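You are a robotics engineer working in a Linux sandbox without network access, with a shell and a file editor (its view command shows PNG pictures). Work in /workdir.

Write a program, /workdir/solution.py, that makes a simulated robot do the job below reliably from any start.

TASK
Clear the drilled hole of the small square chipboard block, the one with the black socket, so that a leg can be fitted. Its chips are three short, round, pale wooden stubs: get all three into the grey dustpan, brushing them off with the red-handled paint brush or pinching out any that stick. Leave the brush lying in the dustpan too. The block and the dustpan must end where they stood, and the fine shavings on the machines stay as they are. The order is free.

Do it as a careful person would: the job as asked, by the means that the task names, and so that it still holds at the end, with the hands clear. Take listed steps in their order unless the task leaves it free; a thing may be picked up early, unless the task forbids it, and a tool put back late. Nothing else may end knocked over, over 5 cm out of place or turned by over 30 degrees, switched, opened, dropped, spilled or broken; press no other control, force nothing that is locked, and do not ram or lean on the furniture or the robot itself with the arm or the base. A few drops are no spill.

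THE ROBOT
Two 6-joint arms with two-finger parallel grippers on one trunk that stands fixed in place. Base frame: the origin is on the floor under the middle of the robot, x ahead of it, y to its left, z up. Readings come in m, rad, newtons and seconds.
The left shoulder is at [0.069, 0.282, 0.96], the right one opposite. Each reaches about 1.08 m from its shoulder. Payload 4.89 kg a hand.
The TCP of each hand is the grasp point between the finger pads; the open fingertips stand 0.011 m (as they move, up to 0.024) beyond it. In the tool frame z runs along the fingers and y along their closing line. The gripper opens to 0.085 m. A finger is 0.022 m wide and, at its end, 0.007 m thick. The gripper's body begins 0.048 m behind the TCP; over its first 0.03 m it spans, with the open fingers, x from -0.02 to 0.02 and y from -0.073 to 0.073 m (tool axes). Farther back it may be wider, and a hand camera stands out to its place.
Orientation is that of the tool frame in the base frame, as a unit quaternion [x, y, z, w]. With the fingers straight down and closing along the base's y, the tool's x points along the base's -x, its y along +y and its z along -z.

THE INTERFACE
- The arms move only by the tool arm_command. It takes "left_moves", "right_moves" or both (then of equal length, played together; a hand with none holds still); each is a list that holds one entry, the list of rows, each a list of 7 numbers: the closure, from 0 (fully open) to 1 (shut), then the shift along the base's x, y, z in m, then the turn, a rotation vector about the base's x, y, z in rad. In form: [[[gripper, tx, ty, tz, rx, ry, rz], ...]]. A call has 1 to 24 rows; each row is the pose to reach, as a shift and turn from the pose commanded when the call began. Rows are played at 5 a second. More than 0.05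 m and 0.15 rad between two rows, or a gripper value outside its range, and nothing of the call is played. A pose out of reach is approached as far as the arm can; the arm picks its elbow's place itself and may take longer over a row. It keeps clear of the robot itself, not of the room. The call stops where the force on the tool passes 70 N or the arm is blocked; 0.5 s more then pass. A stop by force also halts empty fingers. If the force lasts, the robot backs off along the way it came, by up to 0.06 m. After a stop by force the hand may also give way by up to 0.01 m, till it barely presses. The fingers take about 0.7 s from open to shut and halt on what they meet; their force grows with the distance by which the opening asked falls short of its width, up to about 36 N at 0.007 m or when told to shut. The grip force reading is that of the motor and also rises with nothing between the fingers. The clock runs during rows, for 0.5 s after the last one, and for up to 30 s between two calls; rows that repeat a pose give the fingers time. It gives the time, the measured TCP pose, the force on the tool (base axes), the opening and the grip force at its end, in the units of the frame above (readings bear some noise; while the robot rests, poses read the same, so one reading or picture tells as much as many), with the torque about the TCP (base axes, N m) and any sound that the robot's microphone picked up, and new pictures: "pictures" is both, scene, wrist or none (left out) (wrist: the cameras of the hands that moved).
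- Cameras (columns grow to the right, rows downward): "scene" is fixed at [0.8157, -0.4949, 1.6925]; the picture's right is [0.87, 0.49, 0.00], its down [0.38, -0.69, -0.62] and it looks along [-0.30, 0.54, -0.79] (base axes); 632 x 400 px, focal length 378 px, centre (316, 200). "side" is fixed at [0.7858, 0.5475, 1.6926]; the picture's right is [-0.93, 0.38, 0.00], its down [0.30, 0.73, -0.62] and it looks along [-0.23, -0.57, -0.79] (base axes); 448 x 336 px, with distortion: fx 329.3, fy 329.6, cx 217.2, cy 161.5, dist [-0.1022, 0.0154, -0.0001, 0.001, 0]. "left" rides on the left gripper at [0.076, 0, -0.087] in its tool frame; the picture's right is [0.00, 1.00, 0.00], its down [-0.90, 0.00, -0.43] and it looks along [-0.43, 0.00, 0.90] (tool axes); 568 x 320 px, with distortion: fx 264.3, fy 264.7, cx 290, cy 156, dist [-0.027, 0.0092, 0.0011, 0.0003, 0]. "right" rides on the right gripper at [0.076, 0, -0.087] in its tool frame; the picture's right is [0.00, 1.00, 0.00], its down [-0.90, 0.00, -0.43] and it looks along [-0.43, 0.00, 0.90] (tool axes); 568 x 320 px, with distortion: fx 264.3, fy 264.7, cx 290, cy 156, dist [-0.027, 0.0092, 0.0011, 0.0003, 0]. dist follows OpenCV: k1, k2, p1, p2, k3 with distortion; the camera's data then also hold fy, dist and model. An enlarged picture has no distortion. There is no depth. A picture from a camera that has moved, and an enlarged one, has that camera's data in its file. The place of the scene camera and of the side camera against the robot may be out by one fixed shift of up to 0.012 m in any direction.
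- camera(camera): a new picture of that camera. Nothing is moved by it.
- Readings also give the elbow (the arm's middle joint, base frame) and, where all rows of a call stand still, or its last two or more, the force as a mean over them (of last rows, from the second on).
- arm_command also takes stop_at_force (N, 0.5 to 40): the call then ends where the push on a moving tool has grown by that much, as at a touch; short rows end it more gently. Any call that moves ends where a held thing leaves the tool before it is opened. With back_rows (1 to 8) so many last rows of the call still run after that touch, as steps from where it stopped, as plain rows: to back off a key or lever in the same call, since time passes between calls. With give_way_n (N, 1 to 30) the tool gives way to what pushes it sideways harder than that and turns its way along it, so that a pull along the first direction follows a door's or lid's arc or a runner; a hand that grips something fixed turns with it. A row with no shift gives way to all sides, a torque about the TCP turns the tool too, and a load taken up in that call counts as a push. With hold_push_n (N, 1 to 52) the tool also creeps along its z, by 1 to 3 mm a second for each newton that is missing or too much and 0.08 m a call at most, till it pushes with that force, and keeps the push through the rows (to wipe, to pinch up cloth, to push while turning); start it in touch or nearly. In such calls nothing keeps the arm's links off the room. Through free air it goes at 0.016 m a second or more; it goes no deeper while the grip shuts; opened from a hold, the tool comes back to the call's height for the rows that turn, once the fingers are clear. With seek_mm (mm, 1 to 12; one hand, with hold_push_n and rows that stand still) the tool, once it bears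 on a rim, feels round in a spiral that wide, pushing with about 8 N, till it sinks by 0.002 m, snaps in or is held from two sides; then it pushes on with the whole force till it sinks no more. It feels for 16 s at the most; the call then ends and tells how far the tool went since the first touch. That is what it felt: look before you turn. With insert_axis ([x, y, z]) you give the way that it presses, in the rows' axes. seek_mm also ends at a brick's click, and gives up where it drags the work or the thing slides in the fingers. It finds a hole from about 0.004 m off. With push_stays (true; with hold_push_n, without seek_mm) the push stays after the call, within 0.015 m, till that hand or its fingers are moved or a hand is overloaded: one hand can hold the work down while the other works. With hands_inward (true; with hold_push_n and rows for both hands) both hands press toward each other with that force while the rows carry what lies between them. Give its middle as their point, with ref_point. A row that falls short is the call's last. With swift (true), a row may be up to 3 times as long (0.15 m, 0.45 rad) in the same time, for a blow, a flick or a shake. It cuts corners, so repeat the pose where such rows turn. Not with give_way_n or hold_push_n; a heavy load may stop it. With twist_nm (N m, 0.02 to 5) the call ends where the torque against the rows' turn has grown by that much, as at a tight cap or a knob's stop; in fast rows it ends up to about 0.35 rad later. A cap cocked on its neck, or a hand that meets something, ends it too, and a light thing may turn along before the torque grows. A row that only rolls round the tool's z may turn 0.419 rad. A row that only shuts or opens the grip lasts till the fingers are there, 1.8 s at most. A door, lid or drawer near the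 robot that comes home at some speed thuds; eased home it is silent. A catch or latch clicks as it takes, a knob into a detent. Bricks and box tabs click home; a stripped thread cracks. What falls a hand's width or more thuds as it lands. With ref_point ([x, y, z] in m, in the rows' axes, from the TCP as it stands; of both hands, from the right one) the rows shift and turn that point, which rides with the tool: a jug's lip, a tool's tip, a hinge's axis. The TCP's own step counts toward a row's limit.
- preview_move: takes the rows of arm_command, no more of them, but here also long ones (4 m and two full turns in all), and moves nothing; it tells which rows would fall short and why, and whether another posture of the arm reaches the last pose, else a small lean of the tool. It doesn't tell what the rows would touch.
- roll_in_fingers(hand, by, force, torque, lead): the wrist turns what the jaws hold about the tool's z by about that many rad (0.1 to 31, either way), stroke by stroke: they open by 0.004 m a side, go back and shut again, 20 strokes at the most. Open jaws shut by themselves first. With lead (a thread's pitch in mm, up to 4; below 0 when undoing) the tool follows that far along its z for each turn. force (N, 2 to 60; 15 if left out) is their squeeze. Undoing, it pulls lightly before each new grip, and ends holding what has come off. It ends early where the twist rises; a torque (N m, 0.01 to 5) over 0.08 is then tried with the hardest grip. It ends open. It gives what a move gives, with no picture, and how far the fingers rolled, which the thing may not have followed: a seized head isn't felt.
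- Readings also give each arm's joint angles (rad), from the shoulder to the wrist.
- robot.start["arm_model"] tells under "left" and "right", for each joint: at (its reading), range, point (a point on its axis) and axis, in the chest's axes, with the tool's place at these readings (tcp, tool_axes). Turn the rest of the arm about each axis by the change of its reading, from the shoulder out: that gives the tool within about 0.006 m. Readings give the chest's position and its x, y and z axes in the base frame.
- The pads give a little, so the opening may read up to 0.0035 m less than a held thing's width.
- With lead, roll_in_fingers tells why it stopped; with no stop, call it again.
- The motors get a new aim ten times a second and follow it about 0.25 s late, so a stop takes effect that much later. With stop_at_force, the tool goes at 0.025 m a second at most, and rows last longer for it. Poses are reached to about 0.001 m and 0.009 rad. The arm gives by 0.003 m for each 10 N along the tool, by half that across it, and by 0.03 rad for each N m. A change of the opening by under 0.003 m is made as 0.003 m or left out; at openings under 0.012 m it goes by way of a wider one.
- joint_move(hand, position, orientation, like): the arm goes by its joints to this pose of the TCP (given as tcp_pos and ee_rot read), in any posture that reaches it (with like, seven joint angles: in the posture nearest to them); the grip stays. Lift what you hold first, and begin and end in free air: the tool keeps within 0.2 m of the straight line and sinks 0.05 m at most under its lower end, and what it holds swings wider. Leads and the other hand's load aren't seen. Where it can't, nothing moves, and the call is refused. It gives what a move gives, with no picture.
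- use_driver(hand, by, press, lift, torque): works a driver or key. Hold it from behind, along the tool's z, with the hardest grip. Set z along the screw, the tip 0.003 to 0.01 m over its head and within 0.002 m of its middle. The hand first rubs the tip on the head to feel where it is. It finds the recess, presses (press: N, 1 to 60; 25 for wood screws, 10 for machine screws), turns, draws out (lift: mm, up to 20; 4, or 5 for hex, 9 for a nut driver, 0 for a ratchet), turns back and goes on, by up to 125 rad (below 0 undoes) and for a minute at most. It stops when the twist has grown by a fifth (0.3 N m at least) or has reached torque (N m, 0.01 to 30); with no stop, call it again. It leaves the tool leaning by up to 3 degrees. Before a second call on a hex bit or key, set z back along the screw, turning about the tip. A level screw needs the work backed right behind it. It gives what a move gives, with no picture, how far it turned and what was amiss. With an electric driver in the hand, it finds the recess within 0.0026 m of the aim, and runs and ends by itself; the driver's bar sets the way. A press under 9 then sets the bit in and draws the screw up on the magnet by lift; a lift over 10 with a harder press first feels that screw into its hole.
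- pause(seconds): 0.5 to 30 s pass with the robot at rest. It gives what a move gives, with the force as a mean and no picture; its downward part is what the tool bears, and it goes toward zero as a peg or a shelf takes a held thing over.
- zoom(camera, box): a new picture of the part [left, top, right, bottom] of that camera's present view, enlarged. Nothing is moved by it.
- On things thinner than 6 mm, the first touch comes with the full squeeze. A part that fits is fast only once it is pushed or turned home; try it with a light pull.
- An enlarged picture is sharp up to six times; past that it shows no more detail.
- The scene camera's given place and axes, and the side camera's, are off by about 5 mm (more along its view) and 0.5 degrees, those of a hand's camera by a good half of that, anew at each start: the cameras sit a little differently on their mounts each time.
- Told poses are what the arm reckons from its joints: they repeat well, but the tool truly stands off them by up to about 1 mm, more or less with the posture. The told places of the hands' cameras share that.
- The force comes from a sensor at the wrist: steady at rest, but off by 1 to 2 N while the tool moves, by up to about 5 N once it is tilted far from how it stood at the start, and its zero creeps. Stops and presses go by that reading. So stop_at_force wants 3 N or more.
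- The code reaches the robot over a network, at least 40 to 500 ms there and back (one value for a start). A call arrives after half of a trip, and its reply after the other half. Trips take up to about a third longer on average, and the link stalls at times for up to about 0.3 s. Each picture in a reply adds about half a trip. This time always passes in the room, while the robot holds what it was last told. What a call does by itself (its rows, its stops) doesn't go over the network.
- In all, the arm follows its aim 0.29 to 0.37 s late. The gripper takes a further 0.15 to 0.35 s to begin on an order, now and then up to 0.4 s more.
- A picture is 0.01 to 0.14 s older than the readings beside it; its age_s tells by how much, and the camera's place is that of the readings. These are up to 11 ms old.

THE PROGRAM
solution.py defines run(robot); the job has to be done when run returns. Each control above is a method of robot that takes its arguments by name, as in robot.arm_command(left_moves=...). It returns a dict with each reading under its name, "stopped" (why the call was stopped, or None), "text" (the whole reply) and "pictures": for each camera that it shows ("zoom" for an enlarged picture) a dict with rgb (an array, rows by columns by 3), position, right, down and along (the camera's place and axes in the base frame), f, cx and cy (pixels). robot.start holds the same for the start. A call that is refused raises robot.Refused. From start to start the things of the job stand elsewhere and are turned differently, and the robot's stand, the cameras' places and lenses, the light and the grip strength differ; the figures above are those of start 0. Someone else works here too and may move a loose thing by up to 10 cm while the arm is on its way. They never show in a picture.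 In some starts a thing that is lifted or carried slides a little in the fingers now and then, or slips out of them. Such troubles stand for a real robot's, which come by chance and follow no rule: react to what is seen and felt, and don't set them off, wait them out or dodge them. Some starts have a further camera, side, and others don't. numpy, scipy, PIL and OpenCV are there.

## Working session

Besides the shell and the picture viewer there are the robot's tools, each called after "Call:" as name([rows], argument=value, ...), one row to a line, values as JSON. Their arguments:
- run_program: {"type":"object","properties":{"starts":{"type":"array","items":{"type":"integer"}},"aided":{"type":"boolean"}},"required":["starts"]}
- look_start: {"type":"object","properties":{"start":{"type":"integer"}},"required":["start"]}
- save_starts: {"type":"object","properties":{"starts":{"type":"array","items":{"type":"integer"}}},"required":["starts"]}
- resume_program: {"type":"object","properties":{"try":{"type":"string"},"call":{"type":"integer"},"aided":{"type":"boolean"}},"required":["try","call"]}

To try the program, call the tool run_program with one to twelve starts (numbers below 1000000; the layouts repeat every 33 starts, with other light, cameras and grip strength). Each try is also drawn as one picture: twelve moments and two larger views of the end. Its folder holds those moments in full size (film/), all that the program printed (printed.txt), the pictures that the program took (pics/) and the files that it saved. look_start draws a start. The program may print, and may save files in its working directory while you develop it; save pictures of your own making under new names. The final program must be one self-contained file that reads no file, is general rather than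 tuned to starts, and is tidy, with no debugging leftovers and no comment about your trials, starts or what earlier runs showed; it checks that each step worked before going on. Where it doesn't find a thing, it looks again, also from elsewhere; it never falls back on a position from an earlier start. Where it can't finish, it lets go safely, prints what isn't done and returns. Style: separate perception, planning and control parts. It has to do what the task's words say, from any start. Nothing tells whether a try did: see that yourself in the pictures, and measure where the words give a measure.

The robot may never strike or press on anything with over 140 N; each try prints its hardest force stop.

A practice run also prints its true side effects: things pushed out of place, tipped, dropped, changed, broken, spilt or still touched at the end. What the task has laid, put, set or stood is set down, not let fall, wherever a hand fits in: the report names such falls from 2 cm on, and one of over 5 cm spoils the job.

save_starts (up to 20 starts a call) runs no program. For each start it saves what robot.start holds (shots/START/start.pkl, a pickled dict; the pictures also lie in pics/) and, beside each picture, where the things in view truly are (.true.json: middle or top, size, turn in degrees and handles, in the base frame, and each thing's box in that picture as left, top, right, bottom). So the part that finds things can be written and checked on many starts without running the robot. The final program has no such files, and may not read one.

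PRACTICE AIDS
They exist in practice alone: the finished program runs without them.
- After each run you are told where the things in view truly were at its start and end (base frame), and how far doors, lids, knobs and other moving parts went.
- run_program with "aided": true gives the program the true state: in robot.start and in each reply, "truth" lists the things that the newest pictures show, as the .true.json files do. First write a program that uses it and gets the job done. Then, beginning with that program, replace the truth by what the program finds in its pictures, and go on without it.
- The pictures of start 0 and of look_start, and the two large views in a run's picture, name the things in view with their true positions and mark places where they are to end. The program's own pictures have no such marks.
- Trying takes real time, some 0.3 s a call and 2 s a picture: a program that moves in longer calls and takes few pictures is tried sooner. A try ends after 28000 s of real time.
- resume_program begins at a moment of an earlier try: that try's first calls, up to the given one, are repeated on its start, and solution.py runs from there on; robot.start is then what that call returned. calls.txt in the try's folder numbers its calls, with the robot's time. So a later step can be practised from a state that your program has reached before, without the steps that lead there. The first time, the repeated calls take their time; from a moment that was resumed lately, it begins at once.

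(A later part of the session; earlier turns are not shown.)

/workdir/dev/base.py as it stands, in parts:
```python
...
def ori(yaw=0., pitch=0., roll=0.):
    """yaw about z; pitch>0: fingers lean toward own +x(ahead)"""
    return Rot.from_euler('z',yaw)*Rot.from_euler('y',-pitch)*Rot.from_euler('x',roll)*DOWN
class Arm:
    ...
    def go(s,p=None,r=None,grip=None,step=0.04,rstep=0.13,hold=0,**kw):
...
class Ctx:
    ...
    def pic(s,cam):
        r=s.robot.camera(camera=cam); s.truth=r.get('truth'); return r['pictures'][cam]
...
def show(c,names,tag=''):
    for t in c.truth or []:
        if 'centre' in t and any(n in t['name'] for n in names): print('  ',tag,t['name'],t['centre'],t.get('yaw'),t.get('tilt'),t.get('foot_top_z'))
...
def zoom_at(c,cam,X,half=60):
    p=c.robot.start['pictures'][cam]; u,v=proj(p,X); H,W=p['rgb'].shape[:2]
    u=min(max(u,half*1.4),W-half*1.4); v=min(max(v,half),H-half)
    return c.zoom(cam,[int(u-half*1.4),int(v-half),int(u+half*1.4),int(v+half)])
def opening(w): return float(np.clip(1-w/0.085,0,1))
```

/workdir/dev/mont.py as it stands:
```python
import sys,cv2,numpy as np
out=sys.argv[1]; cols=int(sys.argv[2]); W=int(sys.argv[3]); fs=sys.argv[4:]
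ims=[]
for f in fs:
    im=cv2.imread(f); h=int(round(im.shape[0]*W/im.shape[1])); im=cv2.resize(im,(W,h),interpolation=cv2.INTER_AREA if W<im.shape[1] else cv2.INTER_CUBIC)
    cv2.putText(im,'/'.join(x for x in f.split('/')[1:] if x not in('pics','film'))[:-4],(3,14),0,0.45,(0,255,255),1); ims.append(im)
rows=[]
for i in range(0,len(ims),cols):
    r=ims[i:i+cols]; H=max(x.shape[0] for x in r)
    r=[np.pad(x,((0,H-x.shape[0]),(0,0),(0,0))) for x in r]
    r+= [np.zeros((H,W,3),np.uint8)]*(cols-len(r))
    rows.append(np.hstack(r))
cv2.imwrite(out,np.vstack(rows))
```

Call:
run_program(starts=[0], aided=true)

```text
start 0: the program ran to its end; ended at 68 s after 39 calls; force stops 0; side effects: g dowel is still touched; picture: runs/004_start0/film.png
truly, at the start (base frame, m): wooden dowel middle [0.72, 0.314, 0.939], turned -90.0 degrees; dustpan top [0.67, 0.004, 0.905], turned -90.0 degrees; wooden dowel middle [0.72, 0.274, 0.923], turned -90.0 degrees; wooden dowel middle [0.68, 0.314, 0.923], turned -90.0 degrees; oil brush middle [0.677, -0.247, 0.908], turned 3.0 degrees; leg socket middle [0.72, 0.314, 0.925], slid to 0.0 (shut 0.0, open 0.012); leg block middle [0.72, 0.314, 0.909], turned -90.0 degrees; dustpan middle [0.67, 0.042, 0.932], turned -90.0 degrees
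truly, at the end (base frame, m): wooden dowel middle [0.72, 0.314, 0.939], turned -90.0 degrees; dustpan top [0.644, -0.005, 0.905], turned -89.0 degrees; wooden dowel middle [0.725, 0.274, 0.923], turned -90.0 degrees; wooden dowel middle [0.68, 0.314, 0.923], turned -90.0 degrees; oil brush middle [0.776, -0.25, 0.908], turned 4.0 degrees; leg socket middle [0.72, 0.314, 0.925], slid to 0.0 (shut 0.0, open 0.012); leg block middle [0.72, 0.314, 0.909], turned -90.0 degrees; pine filler strip middle [0.615, -0.406, 0.909], turned -93.0 degrees; dustpan middle [0.643, 0.033, 0.932], turned -89.0 degrees; arbor press ram middle [0.93, -0.1, 1.102], slid to -0.0 (shut 0.0, open 0.068); hinge borer cord middle [1.117, 0.399, 0.932]; sanding disc middle [0.88, -0.52, 1.06], turned to 0.0 degrees (shut 0.0, open 360.0); cup bit middle [0.895, 0.64, 1.05], turned to 0.0 degrees (shut 0.0, open 360.0); arbor press lever middle [0.911, -0.155, 1.315], turned to -0.0 degrees (shut 0.0, open 70.0)
truly, parts that move: leg socket slides from 0 (shut) to 12 (open) mm: 0 at the start, 0 to 0 on the way, 0 at the end; arbor press ram slides from 0 (shut) to 68 (open) mm: -0 at the start, -0 to -0 on the way, -0 at the end; sanding disc turns from 0 (shut) to 360 (open) degrees: 0 at the start, 0 to 0 on the way, 0 at the end; arbor press lever turns from 0 (shut) to 70 (open) degrees: -0 at the start, -0 to -0 on the way, -0 at the end; hinge borer switch turns from 0 (shut) to 50 (open) degrees: -0 at the start, -0 to -0 on the way, -0 at the end; cup bit turns from 0 (shut) to 360 (open) degrees: 0 at the start, 0 to 0 on the way, 0 at the end
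anged by as much as was asked; the commanded pose now lies on the row's line, as far along as the tool got [ 0.6302 -0.2496  0.9207] [ 0.5 -0.3  2.1]
touch [ 0.6302 -0.2496  0.9207] [ 0.5 -0.3  2.1]
grip 0.0 [ 0.   0.  -0.2] [ 0.6301 -0.2493  0.9255]
lift 0.0 [ 0.5 -0.7 -0.4] [0.09, 0.05, -0.01]
    oil brush [0.776, -0.25, 0.908] 4.0 0 [0.9, 0.917]
    oil brush [0.776, -0.25, 0.908] 4.0 0 [0.9, 0.917]
[-0.4 -0.8 -1.2]
touch [ 0.5497 -0.2498  0.9996] [-0.5 -1.5 -0.7]
    oil brush [0.776, -0.25, 0.908] 4.0 0 [0.9, 0.917]
[ 0.5497 -0.2496  0.9966] [-0.9 -0.5 -1. ]
[ 0.5494 -0.2495  0.9939] [ 0.3 -1.1 -0.7]
[ 0.5494 -0.2495  0.9908] [-0.4 -1.  -1.1]
[ 0.5497 -0.2497  0.9876] [-0.4 -0.9 -1. ]
    oil brush [0.776, -0.25, 0.908] 4.0 0 [0.9, 0.917]
grip 0.0216 [0.  0.1 0.1]
STOP left stopped in row 5 (left hand): the held thing left the tool; the commanded pose is now the measured one [0.6599 0.1349 0.985 ] [ 0.1  0.  -0.2]
[ 0.1  0.  -0.2] [-0.01, 0.01, -0.01]
    dustpan [0.662, 0.045, 0.932] -90.0 0 [0.9, 0.964]
    dustpan [0.662, 0.045, 0.932] -90.0 0 [0.9, 0.964]
    dustpan [0.662, 0.045, 0.932] -90.0 0 [0.9, 0.964]
short left [0.67  0.135 0.945] [0.6703 0.1349 0.9663] time: 54.9
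left_tcp_pos: [0.6703, 0.1349, 0.9663]
left_ee_rot: [0.707, -0.707, 0.011, 0.004]
left_ft_force: [0.6, 0.0, 3.5]
left_mean force: [0.27, 0.17, 3.5]
left_moment: [-0.17, 0.1, 0.01]
left_widt
short left [0.67  0.135 1.045] [0.6695 0.135  1.0236] time: 56.5
left_tcp_pos: [0.6695, 0.135, 1.0236]
left_ee_rot: [0.707, -0.707, 0.001, 0.0]
left_ft_force: [0.0, 0.2, -0.5]
left_moment: [-0.03, 0.0, 0.0]
left_width: 0.06
left_gripper_force: 0.0
left_j
    dustpan [0.643, 0.033, 0.932] -89.0 0 [0.9, 0.964]
STOP left stopped in row 1 (left hand): the force on the tool changed by as much as was asked; the commanded pose now lies on the row's line, as far along as the tool got [0.7042 0.2645 0.9428] [0.  0.  1.2]
touch [0.7042 0.2645 0.9428]
   0 wooden dowel [0.72, 0.314, 0.939] -90.0 0 [0.934, 0.944]
   0 wooden dowel [0.725, 0.274, 0.923] -90.0 0 [0.918, 0.928]
   0 wooden dowel [0.68, 0.314, 0.923] -90.0 0 [0.918, 0.928]
   1 wooden dowel [0.72, 0.314, 0.939] -90.0 0 [0.934, 0.944]
   1 wooden dowel [0.725, 0.274, 0.923] -90.0 0 [0.918, 0.928]
   1 wooden dowel [0.68, 0.314, 0.923] -90.0 0 [0.918, 0.928]
   2 wooden dowel [0.72, 0.314, 0.939] -90.0 0 [0.934, 0.944]
   2 wooden dowel [0.725, 0.274, 0.923] -90.0 0 [0.918, 0.928]
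   2 wooden dowel [0.68, 0.314, 0.923] -90.0 0 [0.918, 0.928]
```

```bash
cd /workdir; cat runs/004_start0/printed.txt | head -8 | cut -c1-300; python3 dev/mont.py pics/a.png 3 500 $(ls runs/004_start0/pics/*.png | grep -v 000_ | head -9)
```

```text
w 0.0504
STOP right stopped in row 1 (right hand): the force on the tool changed by as much as was asked; the commanded pose now lies on the row's line, as far along as the tool got [ 0.6302 -0.2496  0.9207] [ 0.5 -0.3  2.1]
touch [ 0.6302 -0.2496  0.9207] [ 0.5 -0.3  2.1]
grip 0.0 [ 0.   0.  -0.2] [ 0.6301 -0.2493  0.9255]
lift 0.0 [ 0.5 -0.7 -0.4] [0.09, 0.05, -0.01]
    oil brush [0.776, -0.25, 0.908] 4.0 0 [0.9, 0.917]
    oil brush [0.776, -0.25, 0.908] 4.0 0 [0.9, 0.917]
[-0.4 -0.8 -1.2]
```

View /workdir/pics/a.png

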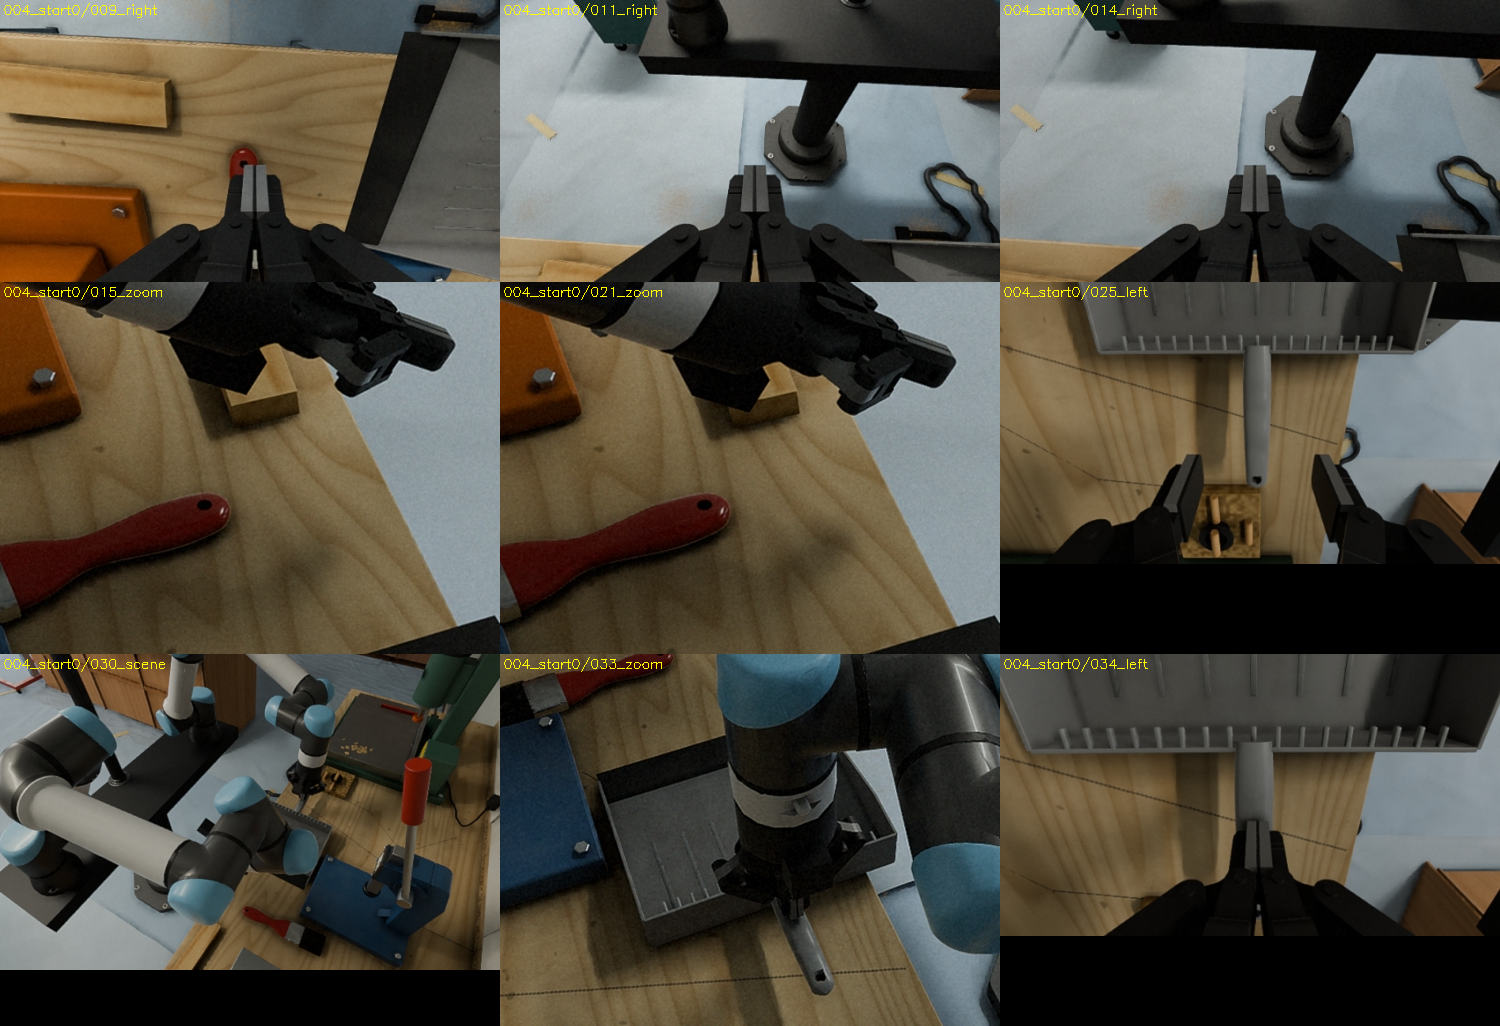

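```bash
cd /workdir; cat >> dev/base.py <<'E'
def find(c,name):
    return [t for t in c.truth or [] if 'centre' in t and name in t['name']]
E
cat dev/base.py > solution.py; cat >> solution.py <<'E'
def run(robot):
    c=Ctx(robot); L,R=c.L,c.R
    xb,yb=0.72,0.314
    # brush
    g=np.array([0.63,-0.2495,0.912]); a=np.radians(3)
    R.go(g+[0,0,0.1],ori(a),grip=opening(0.05)); c.pic('right'); show(c,['brush'])
    for k in range(2):
        t=find(c,'brush')[0]; a=np.radians(t['yaw']); g=np.array(t['centre'])-0.04*np.array([np.cos(a),np.sin(a),0])
        R.go(g+[0,0,0.05],ori(a)); c.pic('right'); show(c,['brush'])
    R.go([g[0],g[1],0.926]); R.go(grip=1); print('grip',R.width,R.force,R.pos)
    R.go(R.pos+[0,0,0.1],hold=3); print('lift',R.width,R.force,c.last['right_moment'],c.last['right_mean force']); c.pic('right'); show(c,['brush'])
    R.go([0.60,-0.25,1.10],ori(a,-0.7),hold=3); c.pic('right'); show(c,['brush']); print(R.force)
    rep=R.go([0.60,-0.25,0.98],stop_at_force=3); print('touch',R.pos,R.force); c.pic('right'); show(c,['brush'])
    zoom_at(c,'side',[0.7,-0.25,0.93],30)
    for i in range(4):
        R.go(R.p+[0,0,-0.003],hold=3); print(R.pos,R.force); c.pic('side'); show(c,['brush'])
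    zoom_at(c,'side',[0.7,-0.25,0.93],30);show(c,['brush'])
    R.go([0.5,-0.35,1.1])
    # pan
    for gy,gz in((0.115,0.945),(0.115,0.935),(0.16,0.945)):
        c.pic('scene'); t=find(c,'dustpan')[0]; 
        g=np.array([t['centre'][0],t['centre'][1]-0.042+gy,gz])
        L.go(g+[0,0,0.1],ori(np.pi/2),grip=opening(0.06)); L.go(g); L.go(grip=1); print('grip',L.width,L.force,c.last['left_gripper_force'])
        for k in range(5):
            L.go(L.p+[0,0,0.008],hold=4); print(L.width,c.last['left_mean force'],c.last['left_moment']); c.pic('scene'); show(c,['dustpan'])
        robot.pause(seconds=5);  zoom_at(c,'scene',[0.67,0.05,0.95],60); show(c,['dustpan'])
        L.go(g,stop_at_force=5); L.go(grip=opening(0.06)); L.go(g+[0,0,0.1]);c.pic('scene'); show(c,['dustpan'])
E
```

```text
(no output)
```

Call:
run_program(starts=[0], aided=true)

```text
start 0: the program crashed; ended at 13 s after 9 calls; force stops 0; side effects: none; picture: runs/005_start0/film.png
truly, at the start (base frame, m): wooden dowel middle [0.72, 0.314, 0.939], turned -90.0 degrees; dustpan top [0.67, 0.004, 0.905], turned -90.0 degrees; wooden dowel middle [0.72, 0.274, 0.923], turned -90.0 degrees; wooden dowel middle [0.68, 0.314, 0.923], turned -90.0 degrees; oil brush middle [0.677, -0.247, 0.908], turned 3.0 degrees; leg socket middle [0.72, 0.314, 0.925], slid to 0.0 (shut 0.0, open 0.012); leg block middle [0.72, 0.314, 0.909], turned -90.0 degrees; dustpan middle [0.67, 0.042, 0.932], turned -90.0 degrees
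truly, at the end (base frame, m): wooden dowel middle [0.72, 0.314, 0.939], turned -90.0 degrees; dustpan top [0.67, 0.004, 0.905], turned -90.0 degrees; wooden dowel middle [0.72, 0.274, 0.923], turned -90.0 degrees; wooden dowel middle [0.68, 0.314, 0.923], turned -90.0 degrees; oil brush middle [0.674, -0.244, 0.908], turned 3.0 degrees; pine filler strip middle [0.615, -0.406, 0.909], turned -93.0 degrees; dustpan middle [0.67, 0.042, 0.932], turned -90.0 degrees; arbor press ram middle [0.93, -0.1, 1.102], slid to -0.0 (shut 0.0, open 0.068); leg socket middle [0.72, 0.314, 0.925], slid to 0.0 (shut 0.0, open 0.012); sanding disc middle [0.88, -0.52, 1.06], turned to 0.0 degrees (shut 0.0, open 360.0); leg block middle [0.72, 0.314, 0.909], turned -90.0 degrees; arbor press lever middle [0.911, -0.155, 1.315], turned to -0.0 degrees (shut 0.0, open 70.0)
truly, parts that move: leg socket slides from 0 (shut) to 12 (open) mm: 0 at the start, 0 to 0 on the way, 0 at the end; arbor press ram slides from 0 (shut) to 68 (open) mm: -0 at the start, -0 to -0 on the way, -0 at the end; sanding disc turns from 0 (shut) to 360 (open) degrees: 0 at the start, 0 to 0 on the way, 0 at the end; arbor press lever turns from 0 (shut) to 70 (open) degrees: -0 at the start, -0 to -0 on the way, -0 at the end
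    oil brush [0.677, -0.247, 0.908] 3.0 0 [0.9, 0.917]
    oil brush [0.677, -0.247, 0.908] 3.0 0 [0.9, 0.917]
    oil brush [0.677, -0.247, 0.908] 3.0 0 [0.9, 0.917]
grip 0.0247 [ 0.1 -0.2 -0.1] [ 0.6366 -0.249   0.9262]
STOP right stopped in row 4 (right hand): the held thing left the tool; the commanded pose is now the measured one [ 0.6364 -0.2492  1.0255] [-0.8 -0.4 -0.6]
Traceback (most recent call last):
  File "solution.py", line 75, in run
    R.go(R.pos+[0,0,0.1],hold=3); print('lift',R.width,R.force,c.last['right_moment'],c.last['right_mean force']); c.pic('right'); show(c,['brush'])
                                                                                      ~~~~~~^^^^^^^^^^^^^^^^^^^^
KeyError: 'right_mean force'
```

```bash
cd /workdir; d=$(ls -d runs/* | tail -1); cat $d/printed.txt | cut -c1-200; python3 dev/mont.py pics/a.png 3 500 $(ls $d/pics/*zoom.png)
```

```text
    oil brush [0.677, -0.247, 0.908] 3.0 0 [0.9, 0.917]
    oil brush [0.677, -0.247, 0.908] 3.0 0 [0.9, 0.917]
    oil brush [0.677, -0.247, 0.908] 3.0 0 [0.9, 0.917]
grip 0.0247 [ 0.1 -0.2 -0.1] [ 0.6366 -0.249   0.9262]
STOP right stopped in row 4 (right hand): the held thing left the tool; the commanded pose is now the measured one [ 0.6364 -0.2492  1.0255] [-0.8 -0.4 -0.6]
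Traceback (most recent call last):
  File "solution.py", line 75, in run
    R.go(R.pos+[0,0,0.1],hold=3); print('lift',R.width,R.force,c.last['right_moment'],c.last['right_mean force']); c.pic('right'); show(c,['brush'])
                                                                                      ~~~~~~^^^^^^^^^^^^^^^^^^^^
KeyError: 'right_mean force'ls: cannot access 'runs/005_start0/pics/*zoom.png': No such file or directory
Traceback (most recent call last):
  File "/workdir/dev/mont.py", line 13, in <module>
    cv2.imwrite(out,np.vstack(rows))
                    ~~~~~~~~~^^^^^^
ValueError: need at least one array to concatenate
```

View /workdir/pics/a.png

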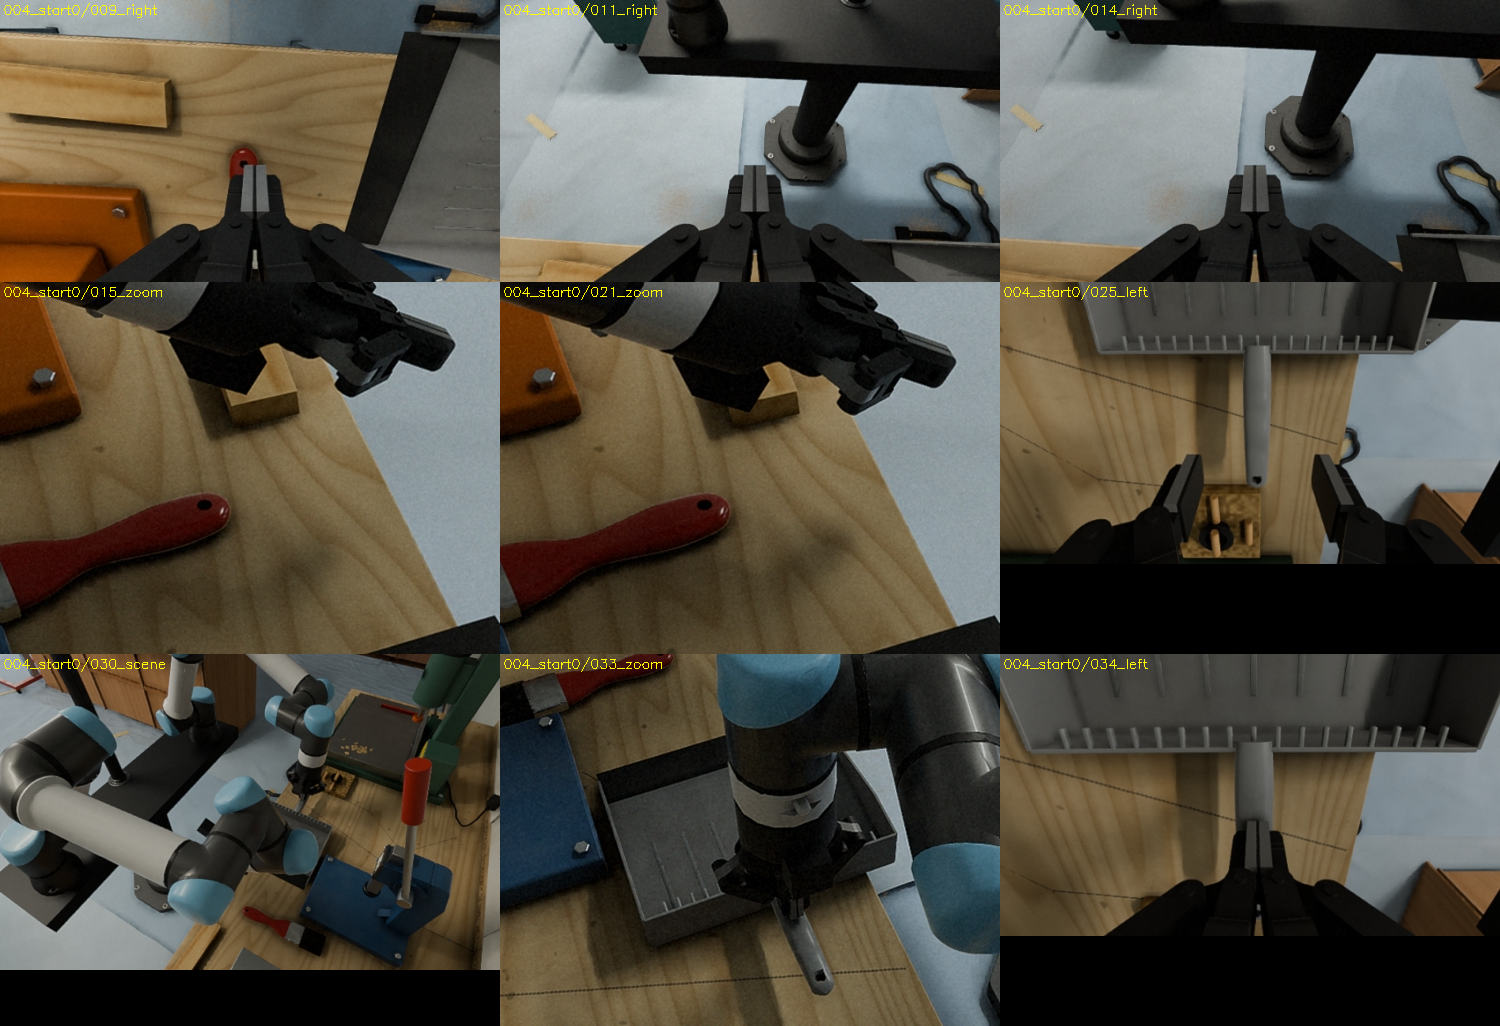

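```bash
cd /workdir; cat dev/base.py > solution.py; cat >> solution.py <<'E'
def run(robot):
    c=Ctx(robot); L,R=c.L,c.R
    c.truth=robot.start['truth']
    for off in (-0.04,-0.04,-0.064,0.0,0.03):
        for k in range(2):
            t=find(c,'brush')[0]; a=np.radians(t['yaw']); g=np.array(t['centre'])+off*np.array([np.cos(a),np.sin(a),0])
            R.go(g+[0,0,0.06],ori(a),grip=opening(0.07)); c.pic('right')
        show(c,['brush'])
        R.go([g[0],g[1],0.9255]); R.go(grip=1); print('grip',off,R.width,R.force,R.pos,c.last['right_gripper_force']); c.pic('right'); show(c,['brush'])
        for k in range(3):
            R.go(R.p+[0,0,0.02],hold=3); print('lift',R.width,R.force,c.last['right_moment'],c.last.get('right_mean force')); c.pic('right'); show(c,['brush'])
        R.go([g[0],g[1],0.927],stop_at_force=4); R.go(grip=opening(0.07)); R.go(g+[0,0,0.06]); c.pic('right')
E
```

```text
(no output)
```

Call:
run_program(starts=[0,24], aided=true)

```text
start 0: the program ran to its end; ended at 118 s after 85 calls; force stops 0; side effects: none; picture: runs/006_start0/film.png
truly, at the start (base frame, m): wooden dowel middle [0.72, 0.314, 0.939], turned -90.0 degrees; dustpan top [0.67, 0.004, 0.905], turned -90.0 degrees; wooden dowel middle [0.72, 0.274, 0.923], turned -90.0 degrees; wooden dowel middle [0.68, 0.314, 0.923], turned -90.0 degrees; oil brush middle [0.677, -0.247, 0.908], turned 3.0 degrees; leg socket middle [0.72, 0.314, 0.925], slid to 0.0 (shut 0.0, open 0.012); leg block middle [0.72, 0.314, 0.909], turned -90.0 degrees; dustpan middle [0.67, 0.042, 0.932], turned -90.0 degrees
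truly, at the end (base frame, m): wooden dowel middle [0.72, 0.314, 0.939], turned -90.0 degrees; dustpan top [0.67, 0.004, 0.905], turned -90.0 degrees; wooden dowel middle [0.72, 0.274, 0.923], turned -90.0 degrees; wooden dowel middle [0.68, 0.314, 0.923], turned -90.0 degrees; oil brush middle [0.671, -0.25, 0.908], turned 2.0 degrees; pine filler strip middle [0.615, -0.406, 0.909], turned -93.0 degrees; dustpan middle [0.67, 0.042, 0.932], turned -90.0 degrees; arbor press ram middle [0.93, -0.1, 1.102], slid to -0.0 (shut 0.0, open 0.068); sanding disc middle [0.88, -0.52, 1.06], turned to 0.0 degrees (shut 0.0, open 360.0); leg socket middle [0.72, 0.314, 0.925], slid to 0.0 (shut 0.0, open 0.012); leg block middle [0.72, 0.314, 0.909], turned -90.0 degrees; arbor press lever middle [0.911, -0.155, 1.315], turned to -0.0 degrees (shut 0.0, open 70.0)
truly, parts that move: leg socket slides from 0 (shut) to 12 (open) mm: 0 at the start, 0 to 0 on the way, 0 at the end; arbor press ram slides from 0 (shut) to 68 (open) mm: -0 at the start, -0 to -0 on the way, -0 at the end; sanding disc turns from 0 (shut) to 360 (open) degrees: 0 at the start, 0 to 0 on the way, 0 at the end; arbor press lever turns from 0 (shut) to 70 (open) degrees: -0 at the start, -0 to -0 on the way, -0 at the end
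14, 0.05, 0.01] [0.04, -1.03, -0.72]
    oil brush [0.677, -0.247, 0.968] 3.0 0 [0.959, 0.977]
    oil brush [0.677, -0.247, 0.908] 3.0 0 [0.9, 0.917]
grip -0.064 0.03 [ 0.3 -0.5  0.2] [ 0.613  -0.2502  0.9253] 36.1
    oil brush [0.677, -0.247, 0.908] 3.0 0 [0.9, 0.917]
lift 0.03 [ 0.3 -0.7 -1.8] [0.1, 0.06, 0.02] [-0.06, -0.66, -1.46]
    oil brush [0.677, -0.247, 0.928] 3.0 0 [0.919, 0.936]
lift 0.03 [ 0.8 -1.1 -1.9] [0.14, 0.15, 0.01] [0.46, -0.78, -1.94]
    oil brush [0.677, -0.247, 0.948] 3.0 0 [0.939, 0.957]
STOP right stopped in row 4 (right hand): the held thing left the tool; the commanded pose is now the measured one [ 0.6128 -0.2504  0.9851] [-0.9 -0.2 -0.7]
lift 0.0 [-0.9 -0.2 -0.7] [0.01, -0.15, 0.0] [-0.9, -0.29, -0.32]
    oil brush [0.664, -0.245, 0.908] 5.0 0 [0.9, 0.917]
STOP right stopped in row 2 (right hand): the force on the tool changed by as much as was asked; the commanded pose now lies on the row's line, as far along as the tool got [ 0.613  -0.2503  0.9383] [-0.1 -0.6  2.1]
    oil brush [0.664, -0.241, 0.908] 1.0 0 [0.9, 0.917]
grip 0.0 0.0473 [ 0.4 -0.3  0.4] [ 0.6643 -0.2409  0.9256] 35.7
    oil brush [0.664, -0.241, 0.908] 1.0 0 [0.9, 0.917]
lift 0.0473 [ 0.2 -1.2 -2.4] [0.19, 0.0, 0.0] [-0.01, -1.07, -1.54]
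    oil brush [0.663, -0.241, 0.928] 1.0 0 [0.919, 0.937]
lift 0.0473 [-0.3 -0.7 -0.7] [0.11, -0.04, 0.01] [-0.41, -0.58, -0.59]
    oil brush [0.664, -0.241, 0.948] 1.0 0 [0.939, 0.957]
STOP right stopped in row 4 (right hand): the held thing left the tool; the commanded pose is now the measured one [ 0.6638 -0.2407  0.9853] [-0.4 -0.9 -1.2]
lift 0.036 [-0.4 -0.9 -1.2] [0.13, -0.08, 0.0] [-0.6, -0.74, -1.04]
    oil brush [0.671, -0.242, 0.908] 1.0 0 [0.9, 0.917]
STOP right stopped in row 2 (right hand): the force on the tool changed by as much as was asked; the commanded pose now lies on the row's line, as far along as the tool got [ 0.6641 -0.2408  0.9388] [-0.4 -0.9  0.2]
    oil brush [0.671, -0.25, 0.908] 2.0 0 [0.9, 0.917]
grip 0.03 0.0509 [-0.1  0.   0.4] [ 0.7007 -0.2489  0.9254] 35.3
    oil brush [0.671, -0.25, 0.908] 2.0 1 [0.9, 0.917]
lift 0.0509 [ 0.2 -0.8 -2.4] [0.1, 0.03, 0.01] [0.15, -0.47, -1.92]
    oil brush [0.671, -0.25, 0.928] 2.0 1 [0.919, 0.937]
lift 0.0509 [-0.1 -0.3 -0.7] [0.05, -0.04, 0.02] [-0.19, -0.28, -1.09]
    oil brush [0.671, -0.25, 0.948] 2.0 1 [0.94, 0.957]
lift 0.0509 [ 0.  -0.7 -1.6] [0.06, -0.02, 0.0] [-0.06, -0.73, -1.23]
    oil brush [0.671, -0.25, 0.969] 2.0 1 [0.96, 0.977]

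start 24: the program ran to its end; ended at 81 s after 85 calls; force stops 0; side effects: none; picture: runs/006_start24/film.png
truly, at the start (base frame, m): wooden dowel middle [0.72, 0.316, 0.939], turned -90.0 degrees; dustpan top [0.67, 0.006, 0.905], turned -90.0 degrees; wooden dowel middle [0.72, 0.276, 0.923], turned -90.0 degrees; wooden dowel middle [0.68, 0.316, 0.923], turned -90.0 degrees; oil brush middle [0.68, -0.219, 0.908], turned -17.0 degrees; dustpan middle [0.67, 0.044, 0.932], turned -90.0 degrees; pine filler strip middle [0.615, -0.404, 0.909], turned -93.0 degrees; leg socket middle [0.72, 0.316, 0.925], slid to 0.0 (shut 0.0, open 0.012); leg block middle [0.72, 0.316, 0.909], turned -90.0 degrees; arbor press ram middle [0.93, -0.1, 1.102], slid to -0.0 (shut 0.0, open 0.068); arbor press lever middle [0.911, -0.154, 1.315], turned to -0.0 degrees (shut 0.0, open 70.0)
truly, at the end (base frame, m): wooden dowel middle [0.72, 0.316, 0.939], turned -90.0 degrees; dustpan top [0.67, 0.006, 0.905], turned -90.0 degrees; wooden dowel middle [0.72, 0.276, 0.923], turned -90.0 degrees; wooden dowel middle [0.68, 0.316, 0.923], turned -90.0 degrees; oil brush middle [0.681, -0.218, 0.908], turned -17.0 degrees; pine filler strip middle [0.615, -0.404, 0.909], turned -93.0 degrees; dustpan middle [0.67, 0.044, 0.932], turned -90.0 degrees; arbor press ram middle [0.93, -0.1, 1.102], slid to -0.0 (shut 0.0, open 0.068); sanding disc middle [0.88, -0.52, 1.06], turned to 0.0 degrees (shut 0.0, open 360.0); leg socket middle [0.72, 0.316, 0.925], slid to 0.0 (shut 0.0, open 0.012); leg block middle [0.72, 0.316, 0.909], turned -90.0 degrees; arbor press lever middle [0.911, -0.154, 1.315], turned to -0.0 degrees (shut 0.0, open 70.0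)
truly, parts that move: leg socket slides from 0 (shut) to 12 (open) mm: 0 at the start, 0 to 0 on the way, 0 at the end; arbor press ram slides from 0 (shut) to 68 (open) mm: -0 at the start, -0 to -0 on the way, -0 at the end; arbor press lever turns from 0 (shut) to 70 (open) degrees: -0 at the start, -0 to -0 on the way, -0 at the end; disc sander switch turns from 0 (shut) to 50 (open) degrees: -0 at the start, -0 to -0 on the way, -0 at the end; sanding disc turns from 0 (shut) to 360 (open) degrees: 0 at the start, 0 to 0 on the way, 0 at the end
 -0.09, -0.02] [-0.77, -0.16, -1.25]
    oil brush [0.68, -0.219, 0.948] -17.0 0 [0.94, 0.957]
lift 0.0249 [-0.3 -0.2 -1.5] [0.05, -0.02, -0.02] [-0.42, -0.47, -1.27]
    oil brush [0.68, -0.219, 0.968] -17.0 0 [0.96, 0.977]
    oil brush [0.68, -0.219, 0.908] -17.0 0 [0.9, 0.917]
grip -0.04 0.0249 [-0.3 -0.5  0.2] [ 0.6411 -0.2071  0.9252] 32.9
    oil brush [0.68, -0.219, 0.908] -17.0 0 [0.9, 0.917]
lift 0.0249 [-0.3 -0.3 -1.6] [0.05, -0.03, -0.01] [-0.41, -0.2, -1.45]
    oil brush [0.68, -0.219, 0.928] -17.0 0 [0.92, 0.937]
lift 0.0249 [-0.2 -0.6 -1.5] [0.09, -0.01, -0.01] [-0.51, -0.65, -1.27]
    oil brush [0.68, -0.219, 0.948] -17.0 0 [0.94, 0.957]
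lift 0.0249 [ 0.1 -0.1 -1.2] [0.03, 0.03, 0.01] [-0.31, -0.3, -1.02]
    oil brush [0.68, -0.219, 0.968] -17.0 0 [0.959, 0.977]
    oil brush [0.68, -0.218, 0.908] -17.0 0 [0.9, 0.917]
grip -0.064 0.0299 [-0.4 -0.5  0.3] [ 0.6187 -0.1995  0.9257] 33.1
    oil brush [0.68, -0.218, 0.908] -17.0 0 [0.9, 0.917]
lift 0.0299 [-0.2 -0.3 -1.8] [0.07, 0.03, -0.02] [-0.64, -0.41, -1.27]
    oil brush [0.68, -0.218, 0.929] -17.0 0 [0.92, 0.937]
lift 0.0299 [-0.7 -0.6 -1. ] [0.11, -0.07, -0.01] [-0.9, -0.59, -0.98]
    oil brush [0.68, -0.219, 0.948] -17.0 0 [0.939, 0.957]
lift 0.0299 [-0.8 -0.1 -1.7] [0.03, -0.07, -0.01] [-0.69, -0.21, -1.36]
    oil brush [0.68, -0.219, 0.968] -17.0 0 [0.959, 0.977]
    oil brush [0.68, -0.218, 0.908] -17.0 0 [0.9, 0.917]
grip 0.0 0.0469 [-1.1 -0.1 -0.3] [ 0.68   -0.2178  0.9255] 32.6
    oil brush [0.68, -0.218, 0.908] -17.0 0 [0.9, 0.917]
lift 0.0469 [-0.9 -0.4 -1.7] [0.06, -0.14, -0.01] [-0.97, -0.57, -1.32]
    oil brush [0.68, -0.218, 0.928] -17.0 0 [0.92, 0.937]
lift 0.0469 [-0.6 -1.  -2.1] [0.13, -0.09, -0.02] [-0.59, -0.76, -1.55]
    oil brush [0.68, -0.218, 0.948] -17.0 0 [0.94, 0.957]
lift 0.0469 [-0.6 -0.6 -1. ] [0.11, -0.08, 0.01] [-0.79, -0.57, -0.87]
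    oil brush [0.68, -0.218, 0.968] -17.0 0 [0.96, 0.977]
    oil brush [0.681, -0.218, 0.908] -17.0 0 [0.9, 0.917]
grip 0.03 0.0508 [-0.6 -0.9 -0.1] [ 0.7094 -0.2269  0.9257] 32.7
    oil brush [0.681, -0.218, 0.908] -17.0 0 [0.9, 0.917]
lift 0.0508 [-1.1 -0.2 -1.6] [0.04, -0.16, 0.0] [-1.06, -0.43, -1.16]
    oil brush [0.681, -0.218, 0.929] -17.0 0 [0.92, 0.937]
lift 0.0508 [-0.8  0.  -1.2] [0.02, -0.13, -0.02] [-0.68, -0.4, -0.9]
    oil brush [0.681, -0.218, 0.948] -17.0 0 [0.94, 0.957]
lift 0.0508 [-0.5 -0.7 -1.4] [0.09, -0.08, -0.01] [-0.81, -0.76, -0.96]
    oil brush [0.681, -0.218, 0.968] -17.0 0 [0.96, 0.977]
```

```bash
cd /workdir; cat dev/base.py > solution.py; cat >> solution.py <<'E'
def run(robot):
    c=Ctx(robot); L,R=c.L,c.R
    c.truth=robot.start['truth']; xb,yb=0.72,0.316
    off=-0.064
    for k in range(2):
        t=find(c,'brush')[0]; a=np.radians(t['yaw']); g=np.array(t['centre'])+off*np.array([np.cos(a),np.sin(a),0])
        R.go(g+[0,0,0.06],ori(a),grip=opening(0.07)); c.pic('right')
    R.go([g[0],g[1],0.9255]); R.go(grip=1); R.go(R.p+[0,0,0.12])
    R.go([0.56,-0.22,1.10],ori(0,-0.6),hold=3); c.pic('side'); show(c,['brush']); print(R.force)
    rep=R.go([0.56,-0.22,0.98],stop_at_force=3); print('touch',R.pos,R.force); 
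    zoom_at(c,'side',[0.68,-0.22,0.93],30);show(c,['brush'])
    for i in range(4):
        R.go(R.p+[0,0,-0.003],hold=3); print(R.pos,c.last.get('right_mean force'),c.last['right_moment']); c.pic('side'); show(c,['brush'])
    zoom_at(c,'side',[0.68,-0.22,0.93],30);show(c,['brush'])
    R.go([0.5,-0.35,1.1])
    # pan
    for gy,gz in ((0.115,0.945),(0.16,0.945)):
        c.pic('scene'); t=find(c,'dustpan')[0]; 
        g=np.array([t['centre'][0],t['centre'][1]-0.042+gy,gz])
        L.go(g+[0,0,0.1],ori(np.pi/2),grip=opening(0.06)); L.go(g); L.go(grip=1); print('grip',L.width,L.force,c.last['left_gripper_force'])
        for k in range(3):
            L.go(L.p+[0,0,0.012],hold=4); print(L.width,c.last.get('left_mean force'),c.last['left_moment']); c.pic('scene'); show(c,['dustpan'])
        robot.pause(seconds=5);  zoom_at(c,'scene',[0.67,0.05,0.95],60); show(c,['dustpan'])
        L.go(g,stop_at_force=5); L.go(grip=opening(0.06)); L.go(g+[0,0,0.1]);c.pic('scene'); show(c,['dustpan'])
    # nudge the front dowel toward -x with the finger
    L.go([xb-0.026,yb,1.0],ori(0),grip=opening(0.03))
    L.go([xb-0.04,yb,1.0],ori(np.pi/2),grip=opening(0.025)); L.go([xb-0.04,yb,0.944]); L.go(grip=1); print(L.width)
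    L.go(L.p+[0,0,0.03]); L.go([0.85,0.25,0.97]); L.go([0.85,0.25,0.945]); L.go(grip=opening(0.03)); 
    c.pic('left'); show(c,['dowel'],'dropped 2cm'); robot.pause(seconds=3); c.pic('left'); show(c,['dowel'],'later')
    L.go([0.82,0.25,0.96],grip=1);L.go([0.82,0.25,0.926]); L.go([0.86,0.25,0.926],step=0.006); 
    for i in range(3):
        c.pic('left'); show(c,['dowel'],i); robot.pause(seconds=1)
E
```

```text
(no output)
```

Call:
run_program(starts=[24], aided=true)

```text
start 24: the program ran to its end; ended at 95 s after 73 calls; force stops 0; side effects: oil brush is still touched; picture: runs/007_start24/film.png
truly, at the start (base frame, m): wooden dowel middle [0.72, 0.316, 0.939], turned -90.0 degrees; dustpan top [0.67, 0.006, 0.905], turned -90.0 degrees; wooden dowel middle [0.72, 0.276, 0.923], turned -90.0 degrees; wooden dowel middle [0.68, 0.316, 0.923], turned -90.0 degrees; oil brush middle [0.68, -0.219, 0.908], turned -17.0 degrees; dustpan middle [0.67, 0.044, 0.932], turned -90.0 degrees; pine filler strip middle [0.615, -0.404, 0.909], turned -93.0 degrees; leg socket middle [0.72, 0.316, 0.925], slid to 0.0 (shut 0.0, open 0.012); leg block middle [0.72, 0.316, 0.909], turned -90.0 degrees; arbor press ram middle [0.93, -0.1, 1.102], slid to -0.0 (shut 0.0, open 0.068); arbor press lever middle [0.911, -0.154, 1.315], turned to -0.0 degrees (shut 0.0, open 70.0)
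truly, at the end (base frame, m): wooden dowel middle [0.708, 0.316, 0.939], turned -90.0 degrees; dustpan top [0.67, 0.006, 0.905], turned -90.0 degrees; wooden dowel middle [0.709, 0.276, 0.923], turned -90.0 degrees; wooden dowel middle [0.668, 0.316, 0.923], turned -91.0 degrees; oil brush middle [0.551, -0.35, 1.067], turned 0.0 degrees; leg socket middle [0.709, 0.316, 0.925], slid to 0.0 (shut 0.0, open 0.012); leg block middle [0.709, 0.316, 0.909], turned -90.0 degrees; hinge borer switch middle [0.932, 0.45, 0.994], turned to -0.0 degrees (shut 0.0, open 50.0); pine filler strip middle [0.615, -0.404, 0.909], turned -93.0 degrees; hinge borer cord middle [1.117, 0.399, 0.932]; dustpan middle [0.671, 0.044, 0.932], turned -90.0 degrees; hinge borer plug middle [1.179, 0.34, 1.03], turned -90.0 degrees; arbor press ram middle [0.93, -0.1, 1.102], slid to -0.0 (shut 0.0, open 0.068); cup bit middle [0.895, 0.64, 1.05], turned to 0.0 degrees (shut 0.0, open 360.0); sanding disc middle [0.88, -0.52, 1.06], turned to 0.0 degrees (shut 0.0, open 360.0)
truly, parts that move: leg socket slides from 0 (shut) to 12 (open) mm: 0 at the start, 0 to 0 on the way, 0 at the end; arbor press ram slides from 0 (shut) to 68 (open) mm: -0 at the start, -0 to -0 on the way, -0 at the end; arbor press lever turns from 0 (shut) to 70 (open) degrees: -0 at the start, -0 to -0 on the way, -0 at the end; disc sander switch turns from 0 (shut) to 50 (open) degrees: -0 at the start, -0 to -0 on the way, -0 at the end; sanding disc turns from 0 (shut) to 360 (open) degrees: 0 at the start, 0 to 0 on the way, 0 at the end; hinge borer switch turns from 0 (shut) to 50 (open) degrees: -0 at the start, -0 to -0 on the way, -0 at the end; cup bit turns from 0 (shut) to 360 (open) degrees: 0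 at the start, 0 to 0 on the way, 0 at the end; hinge borer head slides from 0 (shut) to 75 (open) mm: -0 at the start, -0 to -0 on the way, -0 at the end
 oil brush [0.61, -0.22, 0.944] 0.0 22 [0.895, 0.994]
[ 0.5598 -0.2199  0.9769] [-1.54, -0.39, 0.44] [0.08, -0.27, -0.02]
    oil brush [0.61, -0.22, 0.943] 0.0 21 [0.895, 0.99]
[ 0.5598 -0.2197  0.9738] [-1.0, -0.01, 0.63] [0.02, -0.26, 0.01]
    oil brush [0.611, -0.22, 0.941] 0.0 20 [0.895, 0.987]
[ 0.5599 -0.2195  0.9708] [-1.33, -0.09, 0.77] [0.06, -0.29, 0.0]
    oil brush [0.611, -0.22, 0.939] 0.0 19 [0.895, 0.983]
[ 0.56   -0.2197  0.9679] [-1.11, -0.16, 0.74] [0.09, -0.31, -0.03]
    oil brush [0.612, -0.22, 0.937] 0.0 18 [0.895, 0.98]
    oil brush [0.612, -0.22, 0.937] 0.0 18 [0.895, 0.98]
grip 0.0216 [-0.4  0.2 -0.2] 32.9
0.0216 [-0.08, 0.5, -2.65] [0.16, 0.01, 0.01]
    dustpan [0.67, 0.044, 0.944] -90.0 0 [0.912, 0.977]
0.0216 [0.02, 0.27, -3.1] [0.23, 0.03, 0.02]
    dustpan [0.67, 0.044, 0.956] -90.0 0 [0.924, 0.988]
0.0216 [-0.4, 0.14, -2.88] [0.23, -0.05, 0.0]
    dustpan [0.67, 0.045, 0.968] -90.0 0 [0.936, 1.001]
    dustpan [0.67, 0.045, 0.968] -90.0 0 [0.936, 1.0]
    dustpan [0.67, 0.044, 0.932] -90.0 0 [0.9, 0.964]
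grip 0.0216 [ 0.1  0.6 -0.1] 32.8
0.0216 [-0.26, 0.26, -2.59] [0.25, -0.03, -0.02]
    dustpan [0.67, 0.045, 0.939] -90.0 2 [0.9, 0.978]
0.0216 [-0.25, 0.08, -2.99] [0.37, -0.03, -0.02]
    dustpan [0.67, 0.046, 0.946] -90.0 5 [0.9, 0.992]
0.0216 [-0.31, 0.53, -2.64] [0.29, -0.04, 0.0]
    dustpan [0.671, 0.046, 0.953] -90.0 7 [0.901, 1.005]
    dustpan [0.671, 0.046, 0.953] -90.0 7 [0.9, 1.006]
    dustpan [0.671, 0.044, 0.932] -90.0 0 [0.9, 0.964]
0.0
   dropped 2cm wooden dowel [0.708, 0.316, 0.939] -90.0 0 [0.934, 0.944]
   dropped 2cm wooden dowel [0.709, 0.276, 0.923] -90.0 0 [0.918, 0.928]
   dropped 2cm wooden dowel [0.668, 0.316, 0.923] -91.0 0 [0.918, 0.928]
   later wooden dowel [0.708, 0.316, 0.939] -90.0 0 [0.934, 0.944]
   later wooden dowel [0.709, 0.276, 0.923] -90.0 0 [0.918, 0.928]
   later wooden dowel [0.668, 0.316, 0.923] -91.0 0 [0.918, 0.928]
   0 wooden dowel [0.708, 0.316, 0.939] -90.0 0 [0.934, 0.944]
   0 wooden dowel [0.709, 0.276, 0.923] -90.0 0 [0.918, 0.928]
   0 wooden dowel [0.668, 0.316, 0.923] -91.0 0 [0.918, 0.928]
   1 wooden dowel [0.708, 0.316, 0.939] -90.0 0 [0.934, 0.944]
   1 wooden dowel [0.709, 0.276, 0.923] -90.0 0 [0.918, 0.928]
   1 wooden dowel [0.668, 0.316, 0.923] -91.0 0 [0.918, 0.928]
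   2 wooden dowel [0.708, 0.316, 0.939] -90.0 0 [0.934, 0.944]
   2 wooden dowel [0.709, 0.276, 0.923] -90.0 0 [0.918, 0.928]
   2 wooden dowel [0.668, 0.316, 0.923] -91.0 0 [0.918, 0.928]
```

```bash
cd /workdir; d=$(ls -d runs/* | tail -1); cat $d/printed.txt | cut -c1-200 | head -30; python3 dev/mont.py pics/a.png 2 500 $(ls $d/pics/*zoom.png)
```

```text
    oil brush [0.603, -0.22, 1.05] 0.0 34 [0.981, 1.119]
[-1.5  0.  -0.2]
touch [ 0.5598 -0.2198  0.9799] [-1.2  0.1  0.7]
    oil brush [0.61, -0.22, 0.944] 0.0 22 [0.895, 0.994]
[ 0.5598 -0.2199  0.9769] [-1.54, -0.39, 0.44] [0.08, -0.27, -0.02]
    oil brush [0.61, -0.22, 0.943] 0.0 21 [0.895, 0.99]
[ 0.5598 -0.2197  0.9738] [-1.0, -0.01, 0.63] [0.02, -0.26, 0.01]
    oil brush [0.611, -0.22, 0.941] 0.0 20 [0.895, 0.987]
[ 0.5599 -0.2195  0.9708] [-1.33, -0.09, 0.77] [0.06, -0.29, 0.0]
    oil brush [0.611, -0.22, 0.939] 0.0 19 [0.895, 0.983]
[ 0.56   -0.2197  0.9679] [-1.11, -0.16, 0.74] [0.09, -0.31, -0.03]
    oil brush [0.612, -0.22, 0.937] 0.0 18 [0.895, 0.98]
    oil brush [0.612, -0.22, 0.937] 0.0 18 [0.895, 0.98]
grip 0.0216 [-0.4  0.2 -0.2] 32.9
0.0216 [-0.08, 0.5, -2.65] [0.16, 0.01, 0.01]
    dustpan [0.67, 0.044, 0.944] -90.0 0 [0.912, 0.977]
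0.0216 [0.02, 0.27, -3.1] [0.23, 0.03, 0.02]
    dustpan [0.67, 0.044, 0.956] -90.0 0 [0.924, 0.988]
0.0216 [-0.4, 0.14, -2.88] [0.23, -0.05, 0.0]
    dustpan [0.67, 0.045, 0.968] -90.0 0 [0.936, 1.001]
    dustpan [0.67, 0.045, 0.968] -90.0 0 [0.936, 1.0]
    dustpan [0.67, 0.044, 0.932] -90.0 0 [0.9, 0.964]
grip 0.0216 [ 0.1  0.6 -0.1] 32.8
0.0216 [-0.26, 0.26, -2.59] [0.25, -0.03, -0.02]
    dustpan [0.67, 0.045, 0.939] -90.0 2 [0.9, 0.978]
0.0216 [-0.25, 0.08, -2.99] [0.37, -0.03, -0.02]
    dustpan [0.67, 0.046, 0.946] -90.0 5 [0.9, 0.992]
0.0216 [-0.31, 0.53, -2.64] [0.29, -0.04, 0.0]
    dustpan [0.671, 0.046, 0.953] -90.0 7 [0.901, 1.005]
    dustpan [0.671, 0.046, 0.953] -90.0 7 [0.9, 1.006]
```

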